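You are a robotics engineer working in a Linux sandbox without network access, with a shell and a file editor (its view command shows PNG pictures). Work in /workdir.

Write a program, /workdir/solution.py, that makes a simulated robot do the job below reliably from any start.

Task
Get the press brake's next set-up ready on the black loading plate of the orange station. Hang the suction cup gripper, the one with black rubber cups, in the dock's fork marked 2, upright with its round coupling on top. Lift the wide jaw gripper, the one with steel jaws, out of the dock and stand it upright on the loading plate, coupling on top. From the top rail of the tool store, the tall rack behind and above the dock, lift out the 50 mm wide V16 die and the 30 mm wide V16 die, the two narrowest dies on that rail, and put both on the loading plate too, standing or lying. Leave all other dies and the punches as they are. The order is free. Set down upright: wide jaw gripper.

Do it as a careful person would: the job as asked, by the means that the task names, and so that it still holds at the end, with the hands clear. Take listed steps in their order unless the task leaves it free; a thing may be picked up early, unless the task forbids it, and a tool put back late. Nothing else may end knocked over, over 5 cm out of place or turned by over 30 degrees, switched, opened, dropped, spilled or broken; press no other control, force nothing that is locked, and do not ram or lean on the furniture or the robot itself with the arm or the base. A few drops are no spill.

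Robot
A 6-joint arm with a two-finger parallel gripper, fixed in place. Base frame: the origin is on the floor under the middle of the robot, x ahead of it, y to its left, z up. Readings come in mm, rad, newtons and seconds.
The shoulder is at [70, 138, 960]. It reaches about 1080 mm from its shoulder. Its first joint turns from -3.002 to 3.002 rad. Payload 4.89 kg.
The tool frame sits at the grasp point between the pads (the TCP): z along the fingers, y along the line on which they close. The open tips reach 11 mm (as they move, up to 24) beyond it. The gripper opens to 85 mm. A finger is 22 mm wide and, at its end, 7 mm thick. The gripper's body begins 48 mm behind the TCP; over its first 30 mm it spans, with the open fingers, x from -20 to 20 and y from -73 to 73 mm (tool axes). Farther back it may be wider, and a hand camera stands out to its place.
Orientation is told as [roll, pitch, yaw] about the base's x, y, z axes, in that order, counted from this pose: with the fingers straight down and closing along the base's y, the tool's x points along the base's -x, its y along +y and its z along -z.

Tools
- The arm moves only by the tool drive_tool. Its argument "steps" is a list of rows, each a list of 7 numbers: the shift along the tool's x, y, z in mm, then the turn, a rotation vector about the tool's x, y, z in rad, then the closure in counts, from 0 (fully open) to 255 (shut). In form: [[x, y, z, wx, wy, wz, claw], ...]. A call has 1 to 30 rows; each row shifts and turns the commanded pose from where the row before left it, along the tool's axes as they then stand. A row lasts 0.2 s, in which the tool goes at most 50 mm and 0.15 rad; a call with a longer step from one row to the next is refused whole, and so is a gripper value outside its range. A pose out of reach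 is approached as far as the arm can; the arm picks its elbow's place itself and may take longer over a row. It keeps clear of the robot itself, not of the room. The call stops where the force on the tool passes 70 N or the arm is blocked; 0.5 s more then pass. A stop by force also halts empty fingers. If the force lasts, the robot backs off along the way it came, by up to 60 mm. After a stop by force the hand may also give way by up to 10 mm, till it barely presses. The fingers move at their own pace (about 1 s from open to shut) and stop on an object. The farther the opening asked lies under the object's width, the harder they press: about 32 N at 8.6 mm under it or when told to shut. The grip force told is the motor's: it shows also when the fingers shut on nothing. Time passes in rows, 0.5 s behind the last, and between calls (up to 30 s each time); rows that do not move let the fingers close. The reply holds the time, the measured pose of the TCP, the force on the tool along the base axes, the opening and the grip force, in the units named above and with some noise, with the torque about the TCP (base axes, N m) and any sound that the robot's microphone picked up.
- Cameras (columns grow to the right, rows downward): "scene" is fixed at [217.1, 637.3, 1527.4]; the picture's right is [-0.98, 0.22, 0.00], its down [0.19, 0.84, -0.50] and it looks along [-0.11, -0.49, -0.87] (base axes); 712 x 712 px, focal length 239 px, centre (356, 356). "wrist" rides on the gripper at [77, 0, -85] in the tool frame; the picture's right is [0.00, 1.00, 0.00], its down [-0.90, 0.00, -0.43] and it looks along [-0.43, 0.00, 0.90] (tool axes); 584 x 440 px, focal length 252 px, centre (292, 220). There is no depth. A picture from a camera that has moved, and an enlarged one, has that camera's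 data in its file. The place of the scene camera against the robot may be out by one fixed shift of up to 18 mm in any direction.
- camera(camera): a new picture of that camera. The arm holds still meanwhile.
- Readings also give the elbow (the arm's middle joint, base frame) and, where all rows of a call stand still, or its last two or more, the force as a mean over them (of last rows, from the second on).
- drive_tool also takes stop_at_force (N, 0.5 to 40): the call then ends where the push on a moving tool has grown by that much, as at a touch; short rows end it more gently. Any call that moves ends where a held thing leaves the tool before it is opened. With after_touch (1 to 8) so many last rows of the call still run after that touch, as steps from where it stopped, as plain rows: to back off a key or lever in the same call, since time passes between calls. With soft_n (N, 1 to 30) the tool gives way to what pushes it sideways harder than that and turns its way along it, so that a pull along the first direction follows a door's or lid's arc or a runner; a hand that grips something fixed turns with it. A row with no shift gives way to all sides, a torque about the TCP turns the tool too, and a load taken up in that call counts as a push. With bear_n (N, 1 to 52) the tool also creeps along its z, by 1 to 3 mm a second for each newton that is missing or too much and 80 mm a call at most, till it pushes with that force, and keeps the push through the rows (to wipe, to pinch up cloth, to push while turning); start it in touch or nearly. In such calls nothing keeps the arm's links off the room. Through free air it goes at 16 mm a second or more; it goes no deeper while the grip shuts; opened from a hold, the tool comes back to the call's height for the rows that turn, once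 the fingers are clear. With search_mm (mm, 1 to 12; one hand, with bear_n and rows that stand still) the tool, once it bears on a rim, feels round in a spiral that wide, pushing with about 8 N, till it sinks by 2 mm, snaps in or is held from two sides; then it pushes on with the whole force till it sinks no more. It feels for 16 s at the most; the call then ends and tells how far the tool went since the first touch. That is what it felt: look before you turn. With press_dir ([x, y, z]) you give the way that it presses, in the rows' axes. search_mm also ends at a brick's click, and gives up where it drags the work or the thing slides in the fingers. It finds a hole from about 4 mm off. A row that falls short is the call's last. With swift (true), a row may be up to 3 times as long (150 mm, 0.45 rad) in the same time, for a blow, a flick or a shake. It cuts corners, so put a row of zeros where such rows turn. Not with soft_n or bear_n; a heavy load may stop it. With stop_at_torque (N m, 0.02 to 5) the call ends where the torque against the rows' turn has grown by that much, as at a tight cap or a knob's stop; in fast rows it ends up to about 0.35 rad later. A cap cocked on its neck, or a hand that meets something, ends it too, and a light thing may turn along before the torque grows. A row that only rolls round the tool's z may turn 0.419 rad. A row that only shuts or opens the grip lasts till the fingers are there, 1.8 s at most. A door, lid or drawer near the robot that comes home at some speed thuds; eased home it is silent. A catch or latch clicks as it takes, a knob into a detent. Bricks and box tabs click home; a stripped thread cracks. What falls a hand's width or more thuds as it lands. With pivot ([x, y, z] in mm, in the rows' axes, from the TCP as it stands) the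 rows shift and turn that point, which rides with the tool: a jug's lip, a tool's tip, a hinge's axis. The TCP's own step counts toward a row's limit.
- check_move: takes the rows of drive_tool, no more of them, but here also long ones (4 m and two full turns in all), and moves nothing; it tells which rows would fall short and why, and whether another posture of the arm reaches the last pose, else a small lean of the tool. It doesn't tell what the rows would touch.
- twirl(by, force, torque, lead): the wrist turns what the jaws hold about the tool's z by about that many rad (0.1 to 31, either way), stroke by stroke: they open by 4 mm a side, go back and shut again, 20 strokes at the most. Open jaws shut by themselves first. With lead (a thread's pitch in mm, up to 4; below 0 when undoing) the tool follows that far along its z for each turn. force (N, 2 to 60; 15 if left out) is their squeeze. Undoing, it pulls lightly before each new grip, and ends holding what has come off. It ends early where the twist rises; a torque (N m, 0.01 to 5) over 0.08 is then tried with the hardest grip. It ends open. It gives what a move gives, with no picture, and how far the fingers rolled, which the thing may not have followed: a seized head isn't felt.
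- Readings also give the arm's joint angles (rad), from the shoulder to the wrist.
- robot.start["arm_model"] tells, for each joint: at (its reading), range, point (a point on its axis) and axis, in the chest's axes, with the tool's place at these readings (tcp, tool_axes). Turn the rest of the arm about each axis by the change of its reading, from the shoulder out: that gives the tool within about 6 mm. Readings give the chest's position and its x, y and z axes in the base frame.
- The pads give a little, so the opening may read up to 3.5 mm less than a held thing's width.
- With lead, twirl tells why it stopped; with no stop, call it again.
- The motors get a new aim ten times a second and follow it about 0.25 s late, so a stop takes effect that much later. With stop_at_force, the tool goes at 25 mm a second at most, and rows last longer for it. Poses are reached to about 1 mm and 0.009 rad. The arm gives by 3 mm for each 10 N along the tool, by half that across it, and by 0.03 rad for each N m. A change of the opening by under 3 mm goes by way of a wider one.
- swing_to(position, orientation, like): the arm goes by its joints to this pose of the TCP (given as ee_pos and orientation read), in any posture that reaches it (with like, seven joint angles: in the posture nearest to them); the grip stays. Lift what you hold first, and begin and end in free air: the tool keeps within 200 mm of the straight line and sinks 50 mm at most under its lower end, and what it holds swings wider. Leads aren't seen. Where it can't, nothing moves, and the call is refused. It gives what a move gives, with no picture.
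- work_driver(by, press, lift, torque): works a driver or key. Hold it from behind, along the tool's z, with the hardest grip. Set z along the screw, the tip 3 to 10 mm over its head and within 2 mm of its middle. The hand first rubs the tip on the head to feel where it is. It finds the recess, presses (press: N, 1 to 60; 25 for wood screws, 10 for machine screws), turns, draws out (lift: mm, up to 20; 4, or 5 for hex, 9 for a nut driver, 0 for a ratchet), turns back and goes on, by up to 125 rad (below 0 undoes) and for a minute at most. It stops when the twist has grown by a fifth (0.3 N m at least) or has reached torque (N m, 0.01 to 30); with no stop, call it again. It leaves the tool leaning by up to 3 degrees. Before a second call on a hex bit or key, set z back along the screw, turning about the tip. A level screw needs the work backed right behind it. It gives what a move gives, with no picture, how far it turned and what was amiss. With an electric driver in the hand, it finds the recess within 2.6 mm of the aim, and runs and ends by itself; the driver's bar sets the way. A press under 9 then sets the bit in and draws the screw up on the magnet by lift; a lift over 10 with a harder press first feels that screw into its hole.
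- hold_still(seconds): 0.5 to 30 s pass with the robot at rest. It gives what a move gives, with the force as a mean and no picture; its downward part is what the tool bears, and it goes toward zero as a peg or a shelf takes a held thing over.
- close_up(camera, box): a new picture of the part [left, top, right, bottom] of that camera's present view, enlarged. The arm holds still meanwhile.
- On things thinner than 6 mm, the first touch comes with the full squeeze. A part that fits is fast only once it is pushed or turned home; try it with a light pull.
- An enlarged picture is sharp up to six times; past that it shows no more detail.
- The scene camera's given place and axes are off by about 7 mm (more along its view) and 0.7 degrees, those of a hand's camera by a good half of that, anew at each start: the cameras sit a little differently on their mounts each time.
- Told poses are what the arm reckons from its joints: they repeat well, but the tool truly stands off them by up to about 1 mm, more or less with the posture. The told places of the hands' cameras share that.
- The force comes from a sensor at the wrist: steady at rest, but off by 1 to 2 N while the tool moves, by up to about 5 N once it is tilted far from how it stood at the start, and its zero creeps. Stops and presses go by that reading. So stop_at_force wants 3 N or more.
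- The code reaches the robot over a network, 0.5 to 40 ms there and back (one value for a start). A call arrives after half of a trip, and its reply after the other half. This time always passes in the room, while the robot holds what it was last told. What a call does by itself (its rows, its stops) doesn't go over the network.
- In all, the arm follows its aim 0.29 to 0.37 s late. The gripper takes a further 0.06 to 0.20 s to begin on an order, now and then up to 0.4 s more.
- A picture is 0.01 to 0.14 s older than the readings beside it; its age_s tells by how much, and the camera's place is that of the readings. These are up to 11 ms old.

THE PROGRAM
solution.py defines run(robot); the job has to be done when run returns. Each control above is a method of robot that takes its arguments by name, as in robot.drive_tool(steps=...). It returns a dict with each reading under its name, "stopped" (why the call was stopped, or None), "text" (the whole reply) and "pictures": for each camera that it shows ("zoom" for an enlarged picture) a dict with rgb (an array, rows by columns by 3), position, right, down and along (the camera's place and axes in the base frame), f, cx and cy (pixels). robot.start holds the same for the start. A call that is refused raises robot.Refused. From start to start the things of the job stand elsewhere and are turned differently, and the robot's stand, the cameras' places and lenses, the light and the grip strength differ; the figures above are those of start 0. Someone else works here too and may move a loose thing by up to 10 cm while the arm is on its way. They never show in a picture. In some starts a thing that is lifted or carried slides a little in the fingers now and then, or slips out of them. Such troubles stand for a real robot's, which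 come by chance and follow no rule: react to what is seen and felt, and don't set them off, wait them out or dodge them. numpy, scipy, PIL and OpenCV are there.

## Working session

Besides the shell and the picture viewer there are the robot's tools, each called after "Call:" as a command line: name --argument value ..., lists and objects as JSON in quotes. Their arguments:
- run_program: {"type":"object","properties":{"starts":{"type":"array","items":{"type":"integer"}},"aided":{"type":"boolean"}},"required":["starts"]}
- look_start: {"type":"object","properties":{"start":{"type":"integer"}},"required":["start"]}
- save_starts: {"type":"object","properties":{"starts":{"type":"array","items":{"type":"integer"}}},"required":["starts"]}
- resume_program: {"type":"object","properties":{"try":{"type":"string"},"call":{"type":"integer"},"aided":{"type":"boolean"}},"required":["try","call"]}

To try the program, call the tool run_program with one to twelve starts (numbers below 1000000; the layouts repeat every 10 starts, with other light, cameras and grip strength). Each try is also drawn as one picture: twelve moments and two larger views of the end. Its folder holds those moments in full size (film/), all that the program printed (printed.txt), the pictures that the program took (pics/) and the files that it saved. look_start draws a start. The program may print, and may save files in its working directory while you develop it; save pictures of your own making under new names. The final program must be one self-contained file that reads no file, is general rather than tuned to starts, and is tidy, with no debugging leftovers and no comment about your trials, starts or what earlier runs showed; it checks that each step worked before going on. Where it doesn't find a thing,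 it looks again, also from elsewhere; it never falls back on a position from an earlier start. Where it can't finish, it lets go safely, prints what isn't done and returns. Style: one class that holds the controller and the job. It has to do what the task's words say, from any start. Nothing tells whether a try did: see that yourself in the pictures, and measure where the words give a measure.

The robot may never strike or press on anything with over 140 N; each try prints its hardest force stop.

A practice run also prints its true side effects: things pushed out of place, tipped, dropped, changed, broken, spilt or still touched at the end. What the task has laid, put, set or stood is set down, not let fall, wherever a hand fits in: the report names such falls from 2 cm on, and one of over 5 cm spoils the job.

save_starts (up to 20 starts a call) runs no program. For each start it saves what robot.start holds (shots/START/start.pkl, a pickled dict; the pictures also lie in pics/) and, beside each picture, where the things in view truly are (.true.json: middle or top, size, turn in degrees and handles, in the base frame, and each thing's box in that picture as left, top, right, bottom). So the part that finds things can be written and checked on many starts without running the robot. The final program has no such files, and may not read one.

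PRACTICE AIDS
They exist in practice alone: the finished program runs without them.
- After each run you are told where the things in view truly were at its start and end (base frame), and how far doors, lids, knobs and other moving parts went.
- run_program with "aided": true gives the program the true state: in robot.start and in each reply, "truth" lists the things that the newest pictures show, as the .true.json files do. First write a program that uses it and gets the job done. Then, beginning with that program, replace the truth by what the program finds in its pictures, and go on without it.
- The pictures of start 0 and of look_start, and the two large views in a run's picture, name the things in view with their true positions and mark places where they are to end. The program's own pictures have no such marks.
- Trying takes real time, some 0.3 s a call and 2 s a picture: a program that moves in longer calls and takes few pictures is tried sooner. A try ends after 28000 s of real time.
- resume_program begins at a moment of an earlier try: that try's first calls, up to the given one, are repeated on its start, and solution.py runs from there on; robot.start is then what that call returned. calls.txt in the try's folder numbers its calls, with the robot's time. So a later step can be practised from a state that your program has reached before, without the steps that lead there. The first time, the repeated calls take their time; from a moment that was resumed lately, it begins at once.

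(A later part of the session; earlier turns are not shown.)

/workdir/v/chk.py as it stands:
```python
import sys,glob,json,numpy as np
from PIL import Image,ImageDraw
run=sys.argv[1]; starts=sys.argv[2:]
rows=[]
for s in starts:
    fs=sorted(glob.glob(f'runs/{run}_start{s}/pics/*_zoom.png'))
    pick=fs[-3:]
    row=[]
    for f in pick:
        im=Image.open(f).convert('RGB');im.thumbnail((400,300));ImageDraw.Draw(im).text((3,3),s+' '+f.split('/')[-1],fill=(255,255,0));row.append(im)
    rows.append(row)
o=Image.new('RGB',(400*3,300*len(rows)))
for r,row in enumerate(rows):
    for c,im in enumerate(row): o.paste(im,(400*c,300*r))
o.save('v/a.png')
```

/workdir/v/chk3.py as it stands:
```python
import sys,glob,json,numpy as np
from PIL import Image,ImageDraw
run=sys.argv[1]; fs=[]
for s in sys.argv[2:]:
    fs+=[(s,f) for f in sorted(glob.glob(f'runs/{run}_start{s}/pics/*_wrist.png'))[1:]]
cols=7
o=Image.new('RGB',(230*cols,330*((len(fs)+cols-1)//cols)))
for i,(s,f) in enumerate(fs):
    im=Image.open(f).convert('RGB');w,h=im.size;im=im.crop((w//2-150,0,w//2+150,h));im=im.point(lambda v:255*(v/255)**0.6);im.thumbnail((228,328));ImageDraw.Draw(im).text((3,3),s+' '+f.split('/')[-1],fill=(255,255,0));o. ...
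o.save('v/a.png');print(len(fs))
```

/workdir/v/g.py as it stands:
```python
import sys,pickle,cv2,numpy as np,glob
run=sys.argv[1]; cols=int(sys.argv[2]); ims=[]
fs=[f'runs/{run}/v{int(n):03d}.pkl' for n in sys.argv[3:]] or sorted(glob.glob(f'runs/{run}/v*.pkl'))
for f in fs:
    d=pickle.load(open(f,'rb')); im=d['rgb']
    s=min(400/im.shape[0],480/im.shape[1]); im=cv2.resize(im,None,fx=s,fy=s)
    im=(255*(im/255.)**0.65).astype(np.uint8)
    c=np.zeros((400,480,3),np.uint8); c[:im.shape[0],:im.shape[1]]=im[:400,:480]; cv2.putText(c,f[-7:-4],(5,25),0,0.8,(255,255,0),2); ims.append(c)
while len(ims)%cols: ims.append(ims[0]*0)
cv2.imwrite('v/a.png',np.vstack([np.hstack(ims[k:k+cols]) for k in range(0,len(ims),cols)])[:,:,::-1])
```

```bash
cd /workdir && cp dev/final_v7.py solution.py && md5sum solution.py && d=$(ls -d runs/081*) && cut -c1-200 $d/log.txt | head -60
```

```text
5ed90dab0577f37eb9eede7992b05ea4  solution.py
 404.0 rest/recover/experiment                    [  85.2  -39.4 1000.8] e [-0.1 -0.1  0.2] F [-0.1 -0.6 -0.7] T [ 0.11  0.01 -0.02] w 0.0 21.1  
 408.4 feel/recover/experiment                    [ 100.1  -40.8 1078.7] e [-1.1 -0.6 -0.5] F [-0.  -0.6 -0.2] T [ 0.1   0.01 -0.03] w 0.0 20.6  
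 411.0 rest/set_opening/recover                   [ 100.   -40.7 1078.7] e [-1.1 -0.5 -0.5] F [-0.3 -1.  -0.5] T [ 0.16 -0.02 -0.04] w 85.1 0.0  
 417.3 move/view_from                             [  24.1  -68.3 1011.9] e [-0.5  0.1  0.5] F [0.2 0.4 0. ] T [-0.02  0.05  0.  ] w 85.1 0.1  
  pic 1 wrist 388
    lying 50.0 0.84 (array([-53. , -28.5, 828. ]), 90)
    lying 30.0 0.79 (array([ 26.5, -37.5, 828. ]), 168)
 421.2 move/view_from                             [ -24.7  -17.7 1016.9] e [-0.3 -0.2  0.2] F [-0.1 -1.1 -0.4] T [ 0.16 -0.01 -0.01] w 85.1 0.0  
  pic 2 wrist 324
    lying 30.0 0.71 (array([ 17.5, -42. , 828. ]), 174)
 423.1 move/rise                                  [ -25.2  -18.2 1050.7] e [-0.6 -0.6  0.7] F [ 0.4 -0.5 -0.5] T [ 0.08  0.06 -0.01] w 85.1 0.1  
 428.4 move/go_to_rack_hub                        [-250.7 -661.3 1248.3] e [-0.7 -1.3 -1.7] F [-0.3  0.1  0.2] T [-0.03 -0.03  0.  ] w 85.1 0.1  
 429.6 rest/move/go_to_rack_hub                   [-250.5 -661.2 1248.2] e [-0.5 -1.2 -1.8] F [-0.3 -0.4  0.1] T [ 0.06 -0.03 -0.01] w 85.1 0.2  
 431.3 move/go_to_rack_hub                        [-250.2 -659.7 1249.5] e [-0.2  0.3 -0.5] F [-0.6 -0.8  0.5] T [ 0.13 -0.07  0.02] w 85.1 0.1  
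 435.8 move/survey_rail                           [-384.8 -901.  1458.7] e [ 0.2 -1.  -1.3] F [-0.2 -1.3 -3. ] T [-0.21  0.18 -0.16] w 85.1 0.1  
  pic 3 wrist 350
 437.6 move/survey_rail                           [-417.6 -901.2 1458.9] e [ 2.4 -1.2 -1.1] F [ 0.2 -0.9 -2.8] T [-0.18  0.17 -0.15] w 85.1 0.1  
 438.8 rest/move/survey_rail                      [-417.4 -901.2 1458.9] e [ 2.6 -1.2 -1.1] F [ 0.5 -0.6 -2.8] T [-0.19  0.16 -0.19] w 85.1 0.1  
 440.4 move/survey_rail                           [-417.9 -900.5 1458.8] e [ 2.1 -0.5 -1.2] F [ 0.1 -0.1 -2.4] T [-0.13  0.14 -0.1 ] w 85.1 0.1  
 441.7 rest/move/survey_rail                      [-417.9 -900.5 1458.8] e [ 2.1 -0.5 -1.2] F [ 0.5  0.4 -2.5] T [-0.14  0.16 -0.11] w 85.1 0.1  
 443.3 move/survey_rail                           [-417.9 -900.5 1458.8] e [ 2.1 -0.5 -1.2] F [ 0.4  0.4 -2.6] T [-0.16  0.16 -0.09] w 85.1 0.0  
 444.6 rest/move/survey_rail                      [-417.9 -900.5 1458.8] e [ 2.1 -0.5 -1.2] F [ 0.4  0.3 -2.6] T [-0.17  0.16 -0.1 ] w 85.1 0.1  
  pic 4 wrist 308
 446.6 move/survey_rail                           [-349.8 -899.5 1460.6] e [0.2 0.5 0.6] F [-0.2 -0.6 -2.7] T [-0.2   0.17 -0.08] w 85.1 0.1  
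  pic 5 wrist 386
 447.9 rest/recover/complete                      [-350.  -899.4 1460.6] e [0.  0.6 0.6] F [-0.5 -0.9 -3. ] T [-0.23  0.19 -0.07] w 85.1 0.1  
 452.3 move/go_to_rack_hub                        [-250.2 -658.7 1251.5] e [-0.2  1.3  1.5] F [-0.2 -0.4  0.9] T [ 0.06 -0.02  0.  ] w 85.1 0.0  
 453.6 rest/move/go_to_rack_hub                   [-250.2 -658.9 1251.5] e [-0.2  1.1  1.5] F [-0.1 -0.1  0.7] T [0.04 0.01 0.  ] w 85.1 0.1  
 454.8 rest/set_opening/recover                   [-250.2 -658.9 1251.5] e [-0.2  1.1  1.5] F [-0.3  0.1  0.9] T [ 0.01 -0.04  0.01] w 85.1 0.1  
 460.9 move/view_from                             [  23.1  -66.5 1014.9] e [-1.5  1.9  3.5] F [-0.4 -0.5 -0.1] T [ 0.08 -0.06  0.  ] w 85.1 0.0  
 462.1 rest/move/view_from                        [  23.   -66.3 1014.9] e [-1.6  2.1  3.5] F [-0.1 -0.6  0.1] T [ 0.11 -0.01  0.  ] w 85.1 0.0  
 463.8 move/view_from                             [  25.   -68.3 1011.9] e [0.5 0.1 0.5] F [ 0.6  0.1 -0.3] T [0.   0.11 0.02] w 85.1 0.1  
  pic 6 wrist 389
    lying 50.0 0.84 (array([-53. , -28.5, 828. ]), 90)
    lying 30.0 0.79 (array([ 25. , -37.5, 828. ]), 168)
 467.7 move/view_from                             [ -23.8  -17.8 1017.2] e [ 0.5 -0.3  0.5] F [-0.  -1.4  0.1] T [ 0.2  -0.    0.01] w 85.1 0.0  
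  pic 7 wrist 324
    lying 30.0 0.69 (array([ 17.5, -42. , 828. ]), 174)
 469.6 move/rise                                  [ -23.8  -18.  1050.1] e [ 0.1 -0.2  0.1] F [ 0.1 -0.4  0.3] T [0.05 0.02 0.  ] w 85.1 0.1  
 474.8 move/go_to_rack_hub                        [-248.3 -661.1 1247.5] e [ 1.7 -1.1 -2.5] F [-0.7  0.1  0.2] T [-0.   -0.11  0.02] w 85.1 0.0  
 476.1 rest/move/go_to_rack_hub                   [-248.2 -661.1 1247.5] e [ 1.8 -1.1 -2.5] F [-0.6 -0.1  0.2] T [ 0.02 -0.08  0.02] w 85.1 0.1  
 477.7 move/go_to_rack_hub                        [-249.8 -661.  1249.7] e [ 0.2 -1.  -0.3] F [-0.1 -0.1 -0.4] T [ 0.03 -0.    0.  ] w 85.1 0.0  
 482.2 move/survey_rail                           [-384.4 -901.4 1458.5] e [ 0.6 -1.4 -1.5] F [-0.2 -1.1 -3. ] T [-0.21  0.18 -0.11] w 85.1 0.1  
 483.5 rest/move/survey_rail                      [-384.4 -901.4 1458.5] e [ 0.6 -1.4 -1.5] F [-0.6 -1.3 -3.4] T [-0.27  0.2  -0.07] w 85.1 0.1  
 485.1 move/survey_rail                           [-384.9 -900.6 1460.6] e [ 0.1 -0.6  0.6] F [-0.5 -1.2 -3.6] T [-0.3   0.21 -0.09] w 85.1 0.1  
  pic 8 wrist 340
 486.9 move/survey_rail                           [-417.9 -899.8 1460.6] e [2.1 0.2 0.6] F [-0.  -0.8 -2.2] T [-0.11  0.14 -0.12] w 85.1 0.0  
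 488.2 rest/move/survey_rail                      [-417.8 -899.9 1460.5] e [2.2 0.1 0.5] F [ 0.2 -0.8 -2.9] T [-0.2   0.18 -0.14] w 85.1 0.1  
 489.8 move/survey_rail                           [-417.8 -899.8 1460.6] e [2.2 0.2 0.6] F [-0.  -0.7 -2.6] T [-0.17  0.16 -0.13] w 85.1 0.0  
 491.1 rest/move/survey_rail                      [-417.9 -899.8 1460.5] e [2.1 0.2 0.5] F [-0.1 -0.7 -2.7] T [-0.18  0.17 -0.1 ] w 85.1 0.1  
 492.7 move/survey_rail                           [-417.8 -899.8 1460.6] e [2.2 0.2 0.6] F [-0.5 -0.8 -2.8] T [-0.2   0.18 -0.06] w 85.1 0.0  
 493.9 rest/move/survey_rail                      [-417.8 -899.8 1460.6] e [2.2 0.2 0.6] F [-0.3 -0.6 -2.2] T [-0.13  0.15 -0.08] w 85.1 0.2  
  pic 9 wrist 298
 495.9 move/survey_rail                           [-349.8 -900.5 1459.3] e [ 0.2 -0.5 -0.7] F [-0.5 -1.1 -2. ] T [-0.09  0.12 -0.08] w 85.1 0.0  
  pic 10 wrist 386
 497.2 rest/recover/complete                      [-350.  -900.5 1459.4] e [-0.  -0.5 -0.6] F [-0.5 -1.8 -1.9] T [-0.08  0.11 -0.12] w 85.1 0.1  
 501.7 move/go_to_rack_hub                        [-250.5 -659.1 1251.2] e [-0.5  0.9  1.2] F [ 0.5 -0.6 -0.4] T [0.1  0.08 0.01] w 85.1 0.1  
 502.9 rest/set_opening/recover                   [-250.4 -659.3 1251. ] e [-0.4  0.7  1. ] F [ 0.7 -0.8 -0.5] T [0.15 0.11 0.01] w 85.1 0.0  
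 509.0 move/view_from                             [  22.   -65.6 1015. ] e [-2.6  2.9  3.6] F [-0.2 -0.6  0.6] T [ 0.09 -0.02  0.01] w 85.1 0.0  
 510.3 rest/move/view_from                        [  22.   -65.6 1014.9] e [-2.6  2.9  3.5] F [-0.2 -0.5  0.5] T [ 0.08 -0.01  0.01] w 85.1 0.0  
```

```bash
cd /workdir && python v/g.py 081_start95 2 1 2 >/dev/null 2>&1; ls -la v/a.png; md5sum solution.py
```

```text
-rw-r--r-- 1 agent agent 534277 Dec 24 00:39 v/a.png
5ed90dab0577f37eb9eede7992b05ea4  solution.py
```

View /workdir/runs/081_start95/film.png

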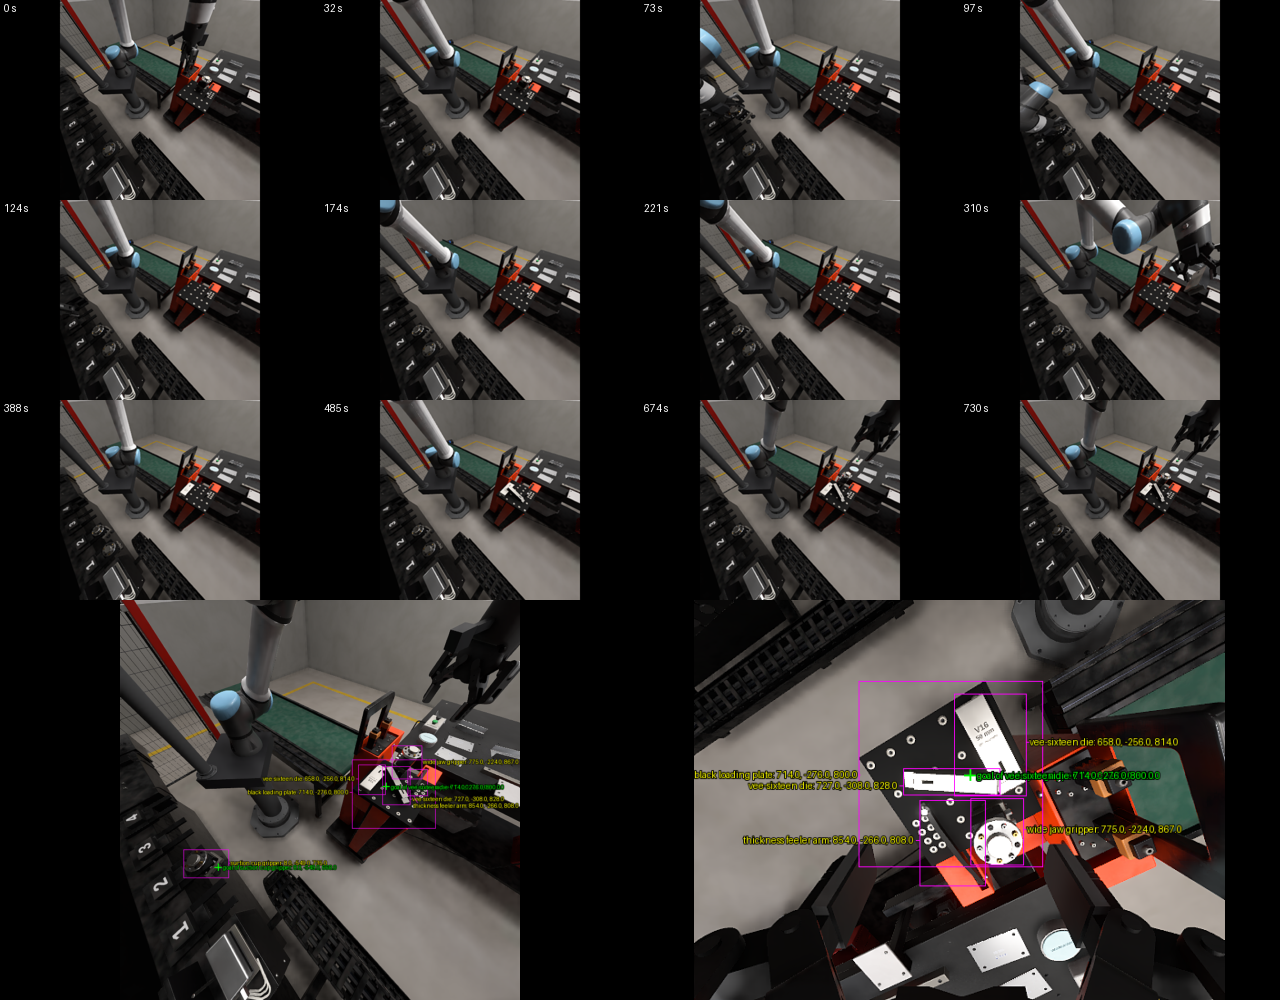

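Call:
run_program --starts '[110,111,112,113,114,115,116,117,118,119,120,121]'

```text
start 110: the program ran to its end; ended at 449 s after 248 calls; force stops 0; side effects: none; picture: runs/082_start110/film.png
truly, at the start (base frame, mm): suction cup gripper middle [244.0, 607.0, 867.0], turned -162.0 degrees; second gripper fork top [443.0, -98.0, 668.0], turned -135.0 degrees; wide jaw gripper middle [549.0, 9.0, 735.0], turned -135.0 degrees; black loading plate top [170.0, 608.0, 800.0], turned -135.0 degrees; vee-sixteen die middle [654.0, -379.0, 1415.0], turned -135.0 degrees; vee-sixteen die middle [611.0, -421.0, 1415.0], turned -135.0 degrees
truly, at the end (base frame, mm): suction cup gripper middle [442.0, -98.0, 735.0], turned 138.0 degrees; second gripper fork top [443.0, -98.0, 668.0], turned -135.0 degrees; wide jaw gripper middle [117.0, 668.0, 867.0], turned -45.0 degrees; black loading plate top [170.0, 608.0, 800.0], turned -135.0 degrees; vee-sixteen die middle [154.0, 554.0, 814.0], turned -135.0 degrees; vee-sixteen die middle [225.0, 626.0, 814.0], turned -135.0 degrees; thickness feeler arm middle [160.0, 748.0, 808.0], turned to -0.0 degrees (shut 0.0, open 40.0)
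truly, parts that move: thickness feeler arm turns from 0 (shut) to 40 (open) degrees: -0 at the start, -0 to -0 on the way, -0 at the end
The set-up is ready.

start 111: the program ran to its end; ended at 431 s after 235 calls; force stops 0; side effects: none; picture: runs/082_start111/film.png
truly, at the start (base frame, mm): suction cup gripper middle [621.0, 264.0, 867.0], turned 177.0 degrees; second gripper fork top [244.0, -382.0, 668.0], turned 180.0 degrees; wide jaw gripper middle [395.0, -382.0, 735.0], turned -180.0 degrees; black loading plate top [550.0, 310.0, 800.0], turned 180.0 degrees; vee-sixteen die middle [195.0, -730.0, 1415.0], turned 180.0 degrees; vee-sixteen die middle [134.0, -730.0, 1415.0], turned 180.0 degrees; vee-twenty die middle [376.0, -730.0, 1151.0], turned 180.0 degrees
truly, at the end (base frame, mm): suction cup gripper middle [245.0, -382.0, 735.0], turned 117.0 degrees; second gripper fork top [244.0, -382.0, 668.0], turned 180.0 degrees; wide jaw gripper middle [556.0, 390.0, 867.0], turned -90.0 degrees; black loading plate top [550.0, 310.0, 800.0], turned 180.0 degrees; vee-sixteen die middle [502.0, 285.0, 814.0], turned 180.0 degrees; vee-sixteen die middle [603.0, 285.0, 814.0], turned 180.0 degrees; thickness feeler arm middle [642.0, 416.0, 808.0], turned to -0.0 degrees (shut 0.0, open 40.0)
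truly, parts that move: thickness feeler arm turns from 0 (shut) to 40 (open) degrees: -0 at the start, -0 to -0 on the way, -0 at the end
The set-up is ready.

start 112: the program ran to its end; ended at 461 s after 253 calls; force stops 0; side effects: none; picture: runs/082_start112/film.png
truly, at the start (base frame, mm): suction cup gripper middle [725.0, 314.0, 867.0], turned -163.0 degrees; second gripper fork top [394.0, -432.0, 668.0], turned 180.0 degrees; wide jaw gripper middle [545.0, -432.0, 735.0], turned -180.0 degrees; black loading plate top [700.0, 260.0, 800.0], turned 180.0 degrees; vee-sixteen die middle [345.0, -780.0, 1415.0], turned 180.0 degrees; vee-sixteen die middle [284.0, -780.0, 1415.0], turned 180.0 degrees
truly, at the end (base frame, mm): suction cup gripper middle [395.0, -433.0, 735.0], turned 135.0 degrees; second gripper fork top [394.0, -432.0, 668.0], turned 180.0 degrees; wide jaw gripper middle [706.0, 340.0, 867.0], turned -90.0 degrees; black loading plate top [700.0, 260.0, 800.0], turned 180.0 degrees; vee-sixteen die middle [654.0, 233.0, 814.0], turned 180.0 degrees; vee-sixteen die middle [753.0, 235.0, 814.0], turned 180.0 degrees; thickness feeler arm middle [792.0, 366.0, 808.0], turned to -0.0 degrees (shut 0.0, open 40.0)
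truly, parts that move: thickness feeler arm turns from 0 (shut) to 40 (open) degrees: -0 at the start, -0 to -0 on the way, -0 at the end; tool lift slides from 0 (shut) to 420 (open) mm: -0 at the start, -0 to -0 on the way, -0 at the end
The set-up is ready.

start 113: the program ran to its end; ended at 467 s after 254 calls; force stops 0; side effects: none; picture: runs/082_start113/film.png
truly, at the start (base frame, mm): suction cup gripper middle [132.0, 542.0, 867.0], turned -132.0 degrees; second gripper fork top [372.0, -168.0, 668.0], turned -135.0 degrees; wide jaw gripper middle [479.0, -62.0, 735.0], turned -135.0 degrees; vee-sixteen die middle [583.0, -449.0, 1415.0], turned -135.0 degrees; vee-sixteen die middle [540.0, -492.0, 1415.0], turned -135.0 degrees
truly, at the end (base frame, mm): suction cup gripper middle [372.0, -167.0, 735.0], turned 168.0 degrees; wide jaw gripper middle [47.0, 599.0, 867.0], turned -45.0 degrees; black loading plate top [99.0, 537.0, 800.0], turned -135.0 degrees; vee-sixteen die middle [83.0, 485.0, 814.0], turned -135.0 degrees; vee-sixteen die middle [154.0, 557.0, 814.0], turned -135.0 degrees; thickness feeler arm middle [89.0, 677.0, 808.0], turned to -0.0 degrees (shut 0.0, open 40.0)
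truly, parts that move: thickness feeler arm turns from 0 (shut) to 40 (open) degrees: -0 at the start, -0 to -0 on the way, -0 at the end; tool lift slides from 0 (shut) to 420 (open) mm: -0 at the start, -0 to -0 on the way, -0 at the end
The set-up is ready.

start 114: the program ran to its end; ended at 448 s after 260 calls; force stops 0; side effects: none; picture: runs/082_start114/film.png
truly, at the start (base frame, mm): suction cup gripper middle [186.0, 746.0, 867.0], turned -139.0 degrees; second gripper fork top [549.0, 8.0, 668.0], turned -135.0 degrees; wide jaw gripper middle [655.0, 115.0, 735.0], turned -135.0 degrees; black loading plate top [276.0, 714.0, 800.0], turned -135.0 degrees; thickness feeler arm middle [266.0, 854.0, 808.0], turned to -0.0 degrees (shut 0.0, open 40.0)
truly, at the end (base frame, mm): wide jaw gripper middle [223.0, 777.0, 867.0], turned -45.0 degrees; black loading plate top [276.0, 714.0, 800.0], turned -135.0 degrees; vee-sixteen die middle [258.0, 663.0, 814.0], turned -135.0 degrees; vee-sixteen die middle [330.0, 736.0, 814.0], turned -135.0 degrees; thickness feeler arm middle [266.0, 854.0, 808.0], turned to -0.0 degrees (shut 0.0, open 40.0)
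truly, parts that move: thickness feeler arm turns from 0 (shut) to 40 (open) degrees: -0 at the start, -0 to -0 on the way, -0 at the end; tool lift slides from 0 (shut) to 420 (open) mm: -0 at the start, -0 to -0 on the way, -0 at the end
The set-up is ready.

start 115: the program ran to its end; ended at 550 s after 333 calls; force stops 0; side effects: none; picture: runs/082_start115/film.png
truly, at the start (base frame, mm): suction cup gripper middle [766.0, -258.0, 867.0], turned 123.0 degrees; wide jaw gripper middle [115.0, -655.0, 735.0], turned 135.0 degrees; black loading plate top [714.0, -276.0, 800.0], turned 135.0 degrees; thickness feeler arm middle [854.0, -266.0, 808.0], turned to -0.0 degrees (shut 0.0, open 40.0)
truly, at the end (base frame, mm): suction cup gripper middle [9.0, -549.0, 735.0], turned 62.0 degrees; wide jaw gripper middle [776.0, -222.0, 867.0], turned -135.0 degrees; black loading plate top [714.0, -276.0, 800.0], turned 135.0 degrees; vee-sixteen die middle [660.0, -258.0, 814.0], turned 136.0 degrees; vee-sixteen die middle [731.0, -330.0, 814.0], turned 136.0 degrees; thickness feeler arm middle [854.0, -266.0, 808.0], turned to -0.0 degrees (shut 0.0, open 40.0)
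truly, parts that move: thickness feeler arm turns from 0 (shut) to 40 (open) degrees: -0 at the start, -0 to -0 on the way, -0 at the end; tool lift slides from 0 (shut) to 420 (open) mm: -0 at the start, -0 to -0 on the way, -0 at the end
The set-up is ready.

start 116: the program ran to its end; ended at 437 s after 247 calls; force stops 0; side effects: none; picture: runs/082_start116/film.png
truly, at the start (base frame, mm): suction cup gripper middle [303.0, 754.0, 867.0], turned -20.0 degrees; second gripper fork top [584.0, -27.0, 668.0], turned -135.0 degrees; wide jaw gripper middle [691.0, 80.0, 735.0], turned -135.0 degrees; black loading plate top [311.0, 679.0, 800.0], turned -135.0 degrees; vee-sixteen die middle [795.0, -308.0, 1415.0], turned -135.0 degrees; vee-sixteen die middle [753.0, -351.0, 1415.0], turned -135.0 degrees
truly, at the end (base frame, mm): wide jaw gripper middle [258.0, 741.0, 867.0], turned -45.0 degrees; black loading plate top [311.0, 679.0, 800.0], turned -135.0 degrees; vee-sixteen die middle [294.0, 628.0, 814.0], turned -135.0 degrees; vee-sixteen die middle [364.0, 699.0, 814.0], turned -135.0 degrees; thickness feeler arm middle [301.0, 819.0, 808.0], turned to -0.0 degrees (shut 0.0, open 40.0)
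truly, parts that move: thickness feeler arm turns from 0 (shut) to 40 (open) degrees: -0 at the start, -0 to -0 on the way, -0 at the end; tool lift slides from 0 (shut) to 420 (open) mm: -0 at the start, -0 to -0 on the way, -0 at the end
The set-up is ready.

start 117: the program ran to its end; ended at 437 s after 244 calls; force stops 0; side effects: none; picture: runs/082_start117/film.png
truly, at the start (base frame, mm): suction cup gripper middle [244.0, 552.0, 867.0], turned 95.0 degrees; second gripper fork top [513.0, -98.0, 668.0], turned -135.0 degrees; wide jaw gripper middle [620.0, 9.0, 735.0], turned -135.0 degrees; vee-sixteen die middle [725.0, -379.0, 1415.0], turned -135.0 degrees; vee-sixteen die middle [682.0, -421.0, 1415.0], turned -135.0 degrees
truly, at the end (base frame, mm): suction cup gripper middle [514.0, -98.0, 735.0], turned 35.0 degrees; second gripper fork top [513.0, -98.0, 668.0], turned -135.0 degrees; wide jaw gripper middle [187.0, 669.0, 867.0], turned -45.0 degrees; black loading plate top [240.0, 608.0, 800.0], turned -135.0 degrees; vee-sixteen die middle [223.0, 557.0, 814.0], turned -135.0 degrees; vee-sixteen die middle [296.0, 629.0, 814.0], turned -135.0 degrees; thickness feeler arm middle [230.0, 748.0, 808.0], turned to -0.0 degrees (shut 0.0, open 40.0)
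truly, parts that move: thickness feeler arm turns from 0 (shut) to 40 (open) degrees: -0 at the start, -0 to -0 on the way, -0 at the end; tool lift slides from 0 (shut) to 420 (open) mm: -0 at the start, -0 to -0 on the way, -0 at the end
The set-up is ready.

start 118: the program ran to its end; ended at 461 s after 252 calls; force stops 0; side effects: none; picture: runs/082_start118/film.png
truly, at the start (base frame, mm): suction cup gripper middle [223.0, 611.0, 867.0], turned 25.0 degrees; second gripper fork top [513.0, -98.0, 668.0], turned -135.0 degrees; wide jaw gripper middle [620.0, 9.0, 735.0], turned -135.0 degrees; vee-sixteen die middle [725.0, -379.0, 1415.0], turned -135.0 degrees; vee-sixteen die middle [682.0, -421.0, 1415.0], turned -135.0 degrees
truly, at the end (base frame, mm): wide jaw gripper middle [190.0, 670.0, 867.0], turned -45.0 degrees; black loading plate top [240.0, 608.0, 800.0], turned -135.0 degrees; vee-sixteen die middle [222.0, 560.0, 814.0], turned -135.0 degrees; vee-sixteen die middle [296.0, 629.0, 814.0], turned -135.0 degrees; thickness feeler arm middle [230.0, 748.0, 808.0], turned to -0.0 degrees (shut 0.0, open 40.0)
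truly, parts that move: thickness feeler arm turns from 0 (shut) to 40 (open) degrees: -0 at the start, -0 to -0 on the way, -0 at the end; tool lift slides from 0 (shut) to 420 (open) mm: -0 at the start, -0 to -0 on the way, -0 at the end
The set-up is ready.

start 119: the program ran to its end; ended at 478 s after 259 calls; force stops 0; side effects: none; picture: runs/082_start119/film.png
truly, at the start (base frame, mm): suction cup gripper middle [121.0, 667.0, 867.0], turned 140.0 degrees; second gripper fork top [443.0, -98.0, 668.0], turned -135.0 degrees; wide jaw gripper middle [549.0, 9.0, 735.0], turned -135.0 degrees; black loading plate top [170.0, 608.0, 800.0], turned -135.0 degrees
truly, at the end (base frame, mm): suction cup gripper middle [443.0, -97.0, 735.0], turned 73.0 degrees; wide jaw gripper middle [117.0, 669.0, 867.0], turned -45.0 degrees; black loading plate top [170.0, 608.0, 800.0], turned -135.0 degrees; vee-sixteen die middle [154.0, 555.0, 814.0], turned -134.0 degrees; vee-sixteen die middle [225.0, 627.0, 814.0], turned -135.0 degrees; thickness feeler arm middle [160.0, 748.0, 808.0], turned to -0.0 degrees (shut 0.0, open 40.0)
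truly, parts that move: thickness feeler arm turns from 0 (shut) to 40 (open) degrees: -0 at the start, -0 to -0 on the way, -0 at the end; tool lift slides from 0 (shut) to 420 (open) mm: -0 at the start, -0 to -0 on the way, -0 at the end
The set-up is ready.

start 120: the program ran to its end; ended at 463 s after 254 calls; force stops 0; side effects: none; picture: runs/082_start120/film.png
truly, at the start (base frame, mm): suction cup gripper middle [244.0, 607.0, 867.0], turned -162.0 degrees; second gripper fork top [443.0, -98.0, 668.0], turned -135.0 degrees; wide jaw gripper middle [549.0, 9.0, 735.0], turned -135.0 degrees; black loading plate top [170.0, 608.0, 800.0], turned -135.0 degrees; vee-sixteen die middle [654.0, -379.0, 1415.0], turned -135.0 degrees
truly, at the end (base frame, mm): suction cup gripper middle [444.0, -97.0, 735.0], turned 141.0 degrees; wide jaw gripper middle [117.0, 668.0, 867.0], turned -45.0 degrees; black loading plate top [170.0, 608.0, 800.0], turned -135.0 degrees; vee-sixteen die middle [155.0, 554.0, 814.0], turned -135.0 degrees; vee-sixteen die middle [223.0, 629.0, 814.0], turned -135.0 degrees; thickness feeler arm middle [160.0, 748.0, 808.0], turned to -0.0 degrees (shut 0.0, open 40.0)
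truly, parts that move: thickness feeler arm turns from 0 (shut) to 40 (open) degrees: -0 at the start, -0 to -0 on the way, -0 at the end; tool lift slides from 0 (shut) to 420 (open) mm: -0 at the start, -0 to -0 on the way, -0 at the end
The set-up is ready.

start 121: the program ran to its end; ended at 451 s after 247 calls; force stops 0; side effects: none; picture: runs/082_start121/film.png
truly, at the start (base frame, mm): suction cup gripper middle [621.0, 264.0, 867.0], turned 177.0 degrees; second gripper fork top [244.0, -382.0, 668.0], turned 180.0 degrees; wide jaw gripper middle [395.0, -382.0, 735.0], turned 180.0 degrees; black loading plate top [550.0, 310.0, 800.0], turned 180.0 degrees
truly, at the end (base frame, mm): suction cup gripper middle [245.0, -383.0, 735.0], turned 117.0 degrees; second gripper fork top [244.0, -382.0, 668.0], turned 180.0 degrees; wide jaw gripper middle [555.0, 390.0, 867.0], turned -90.0 degrees; black loading plate top [550.0, 310.0, 800.0], turned 180.0 degrees; vee-sixteen die middle [501.0, 284.0, 814.0], turned -180.0 degrees; vee-sixteen die middle [602.0, 284.0, 814.0], turned -180.0 degrees; thickness feeler arm middle [642.0, 416.0, 808.0], turned to -0.0 degrees (shut 0.0, open 40.0)
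truly, parts that move: thickness feeler arm turns from 0 (shut) to 40 (open) degrees: -0 at the start, -0 to -0 on the way, -0 at the end; tool lift slides from 0 (shut) to 420 (open) mm: -0 at the start, -0 to -0 on the way, -0 at the end
The set-up is ready.
```

```bash
cd /workdir && python v/chk.py 082 114 116 118 && cp v/a.png v/b.png && python v/chk3.py 082 110 111 112 113 114 115 116 117 118 119 120 121; for s in $(seq 110 121); do echo "$s wristpics $(ls runs/082_start$s/pics/*_wrist.png | wc -l) zooms $(ls runs/082_start$s/pics/*_zoom.png | wc -l) $(cat runs/082_start$s/printed.txt | tr '\n' '|')"; done; md5sum solution.py runs/082_start121/solution.py runs/080_start98/solution.py; grep -nE "open\(|pickle|truth|note\(|import " solution.py
```

```text
24
110 wristpics 3 zooms 34 The set-up is ready.|
111 wristpics 3 zooms 34 The set-up is ready.|
112 wristpics 3 zooms 35 The set-up is ready.|
113 wristpics 3 zooms 34 The set-up is ready.|
114 wristpics 3 zooms 34 The set-up is ready.|
115 wristpics 3 zooms 37 The set-up is ready.|
116 wristpics 3 zooms 34 The set-up is ready.|
117 wristpics 3 zooms 35 The set-up is ready.|
118 wristpics 3 zooms 34 The set-up is ready.|
119 wristpics 3 zooms 36 The set-up is ready.|
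120 wristpics 3 zooms 34 The set-up is ready.|
121 wristpics 3 zooms 35 The set-up is ready.|
5ed90dab0577f37eb9eede7992b05ea4  solution.py
5ed90dab0577f37eb9eede7992b05ea4  runs/082_start121/solution.py
5ed90dab0577f37eb9eede7992b05ea4  runs/080_start98/solution.py
8:import cv2
9:import numpy as np
10:from scipy import ndimage
11:from scipy.optimize import least_squares
12:from scipy.spatial import cKDTree
13:from scipy.spatial.transform import Rotation
```

View /workdir/v/b.png

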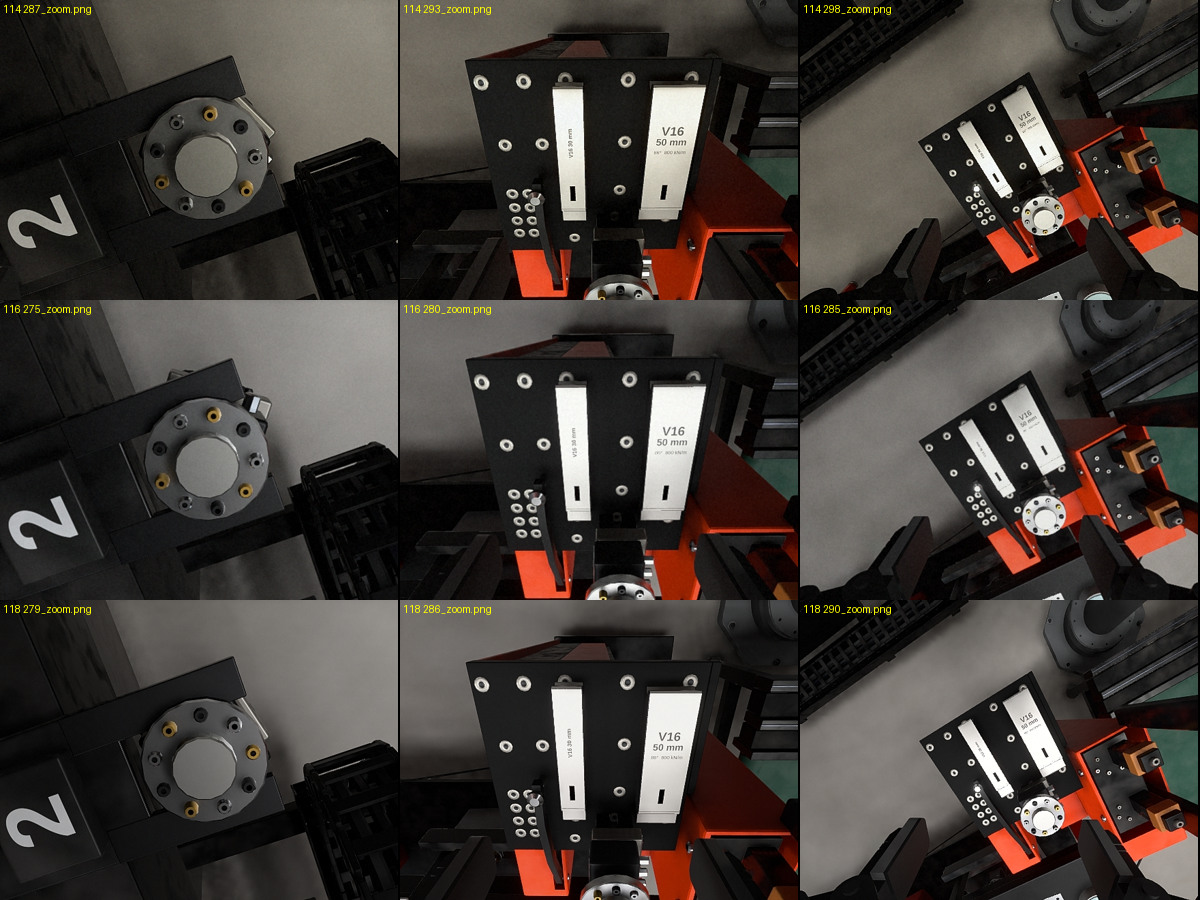

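View /workdir/v/a.png

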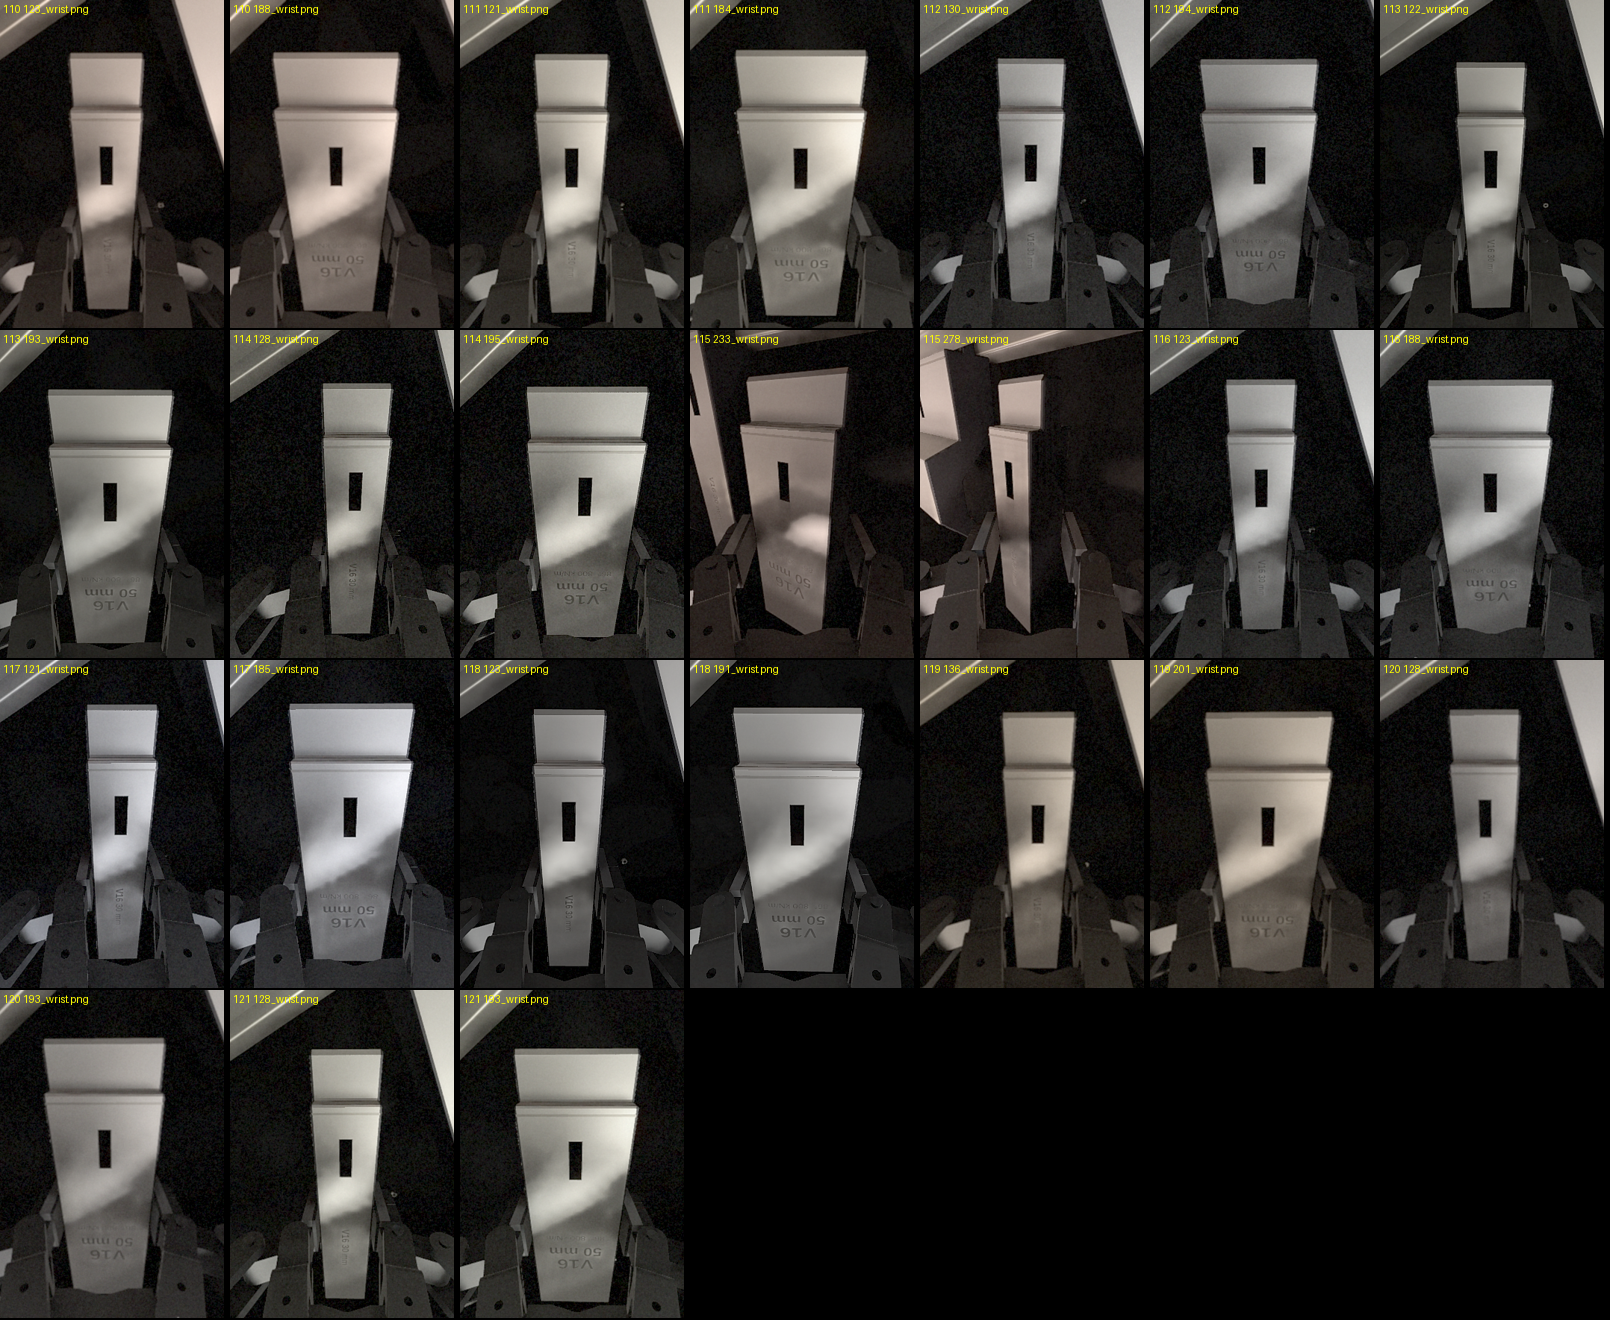

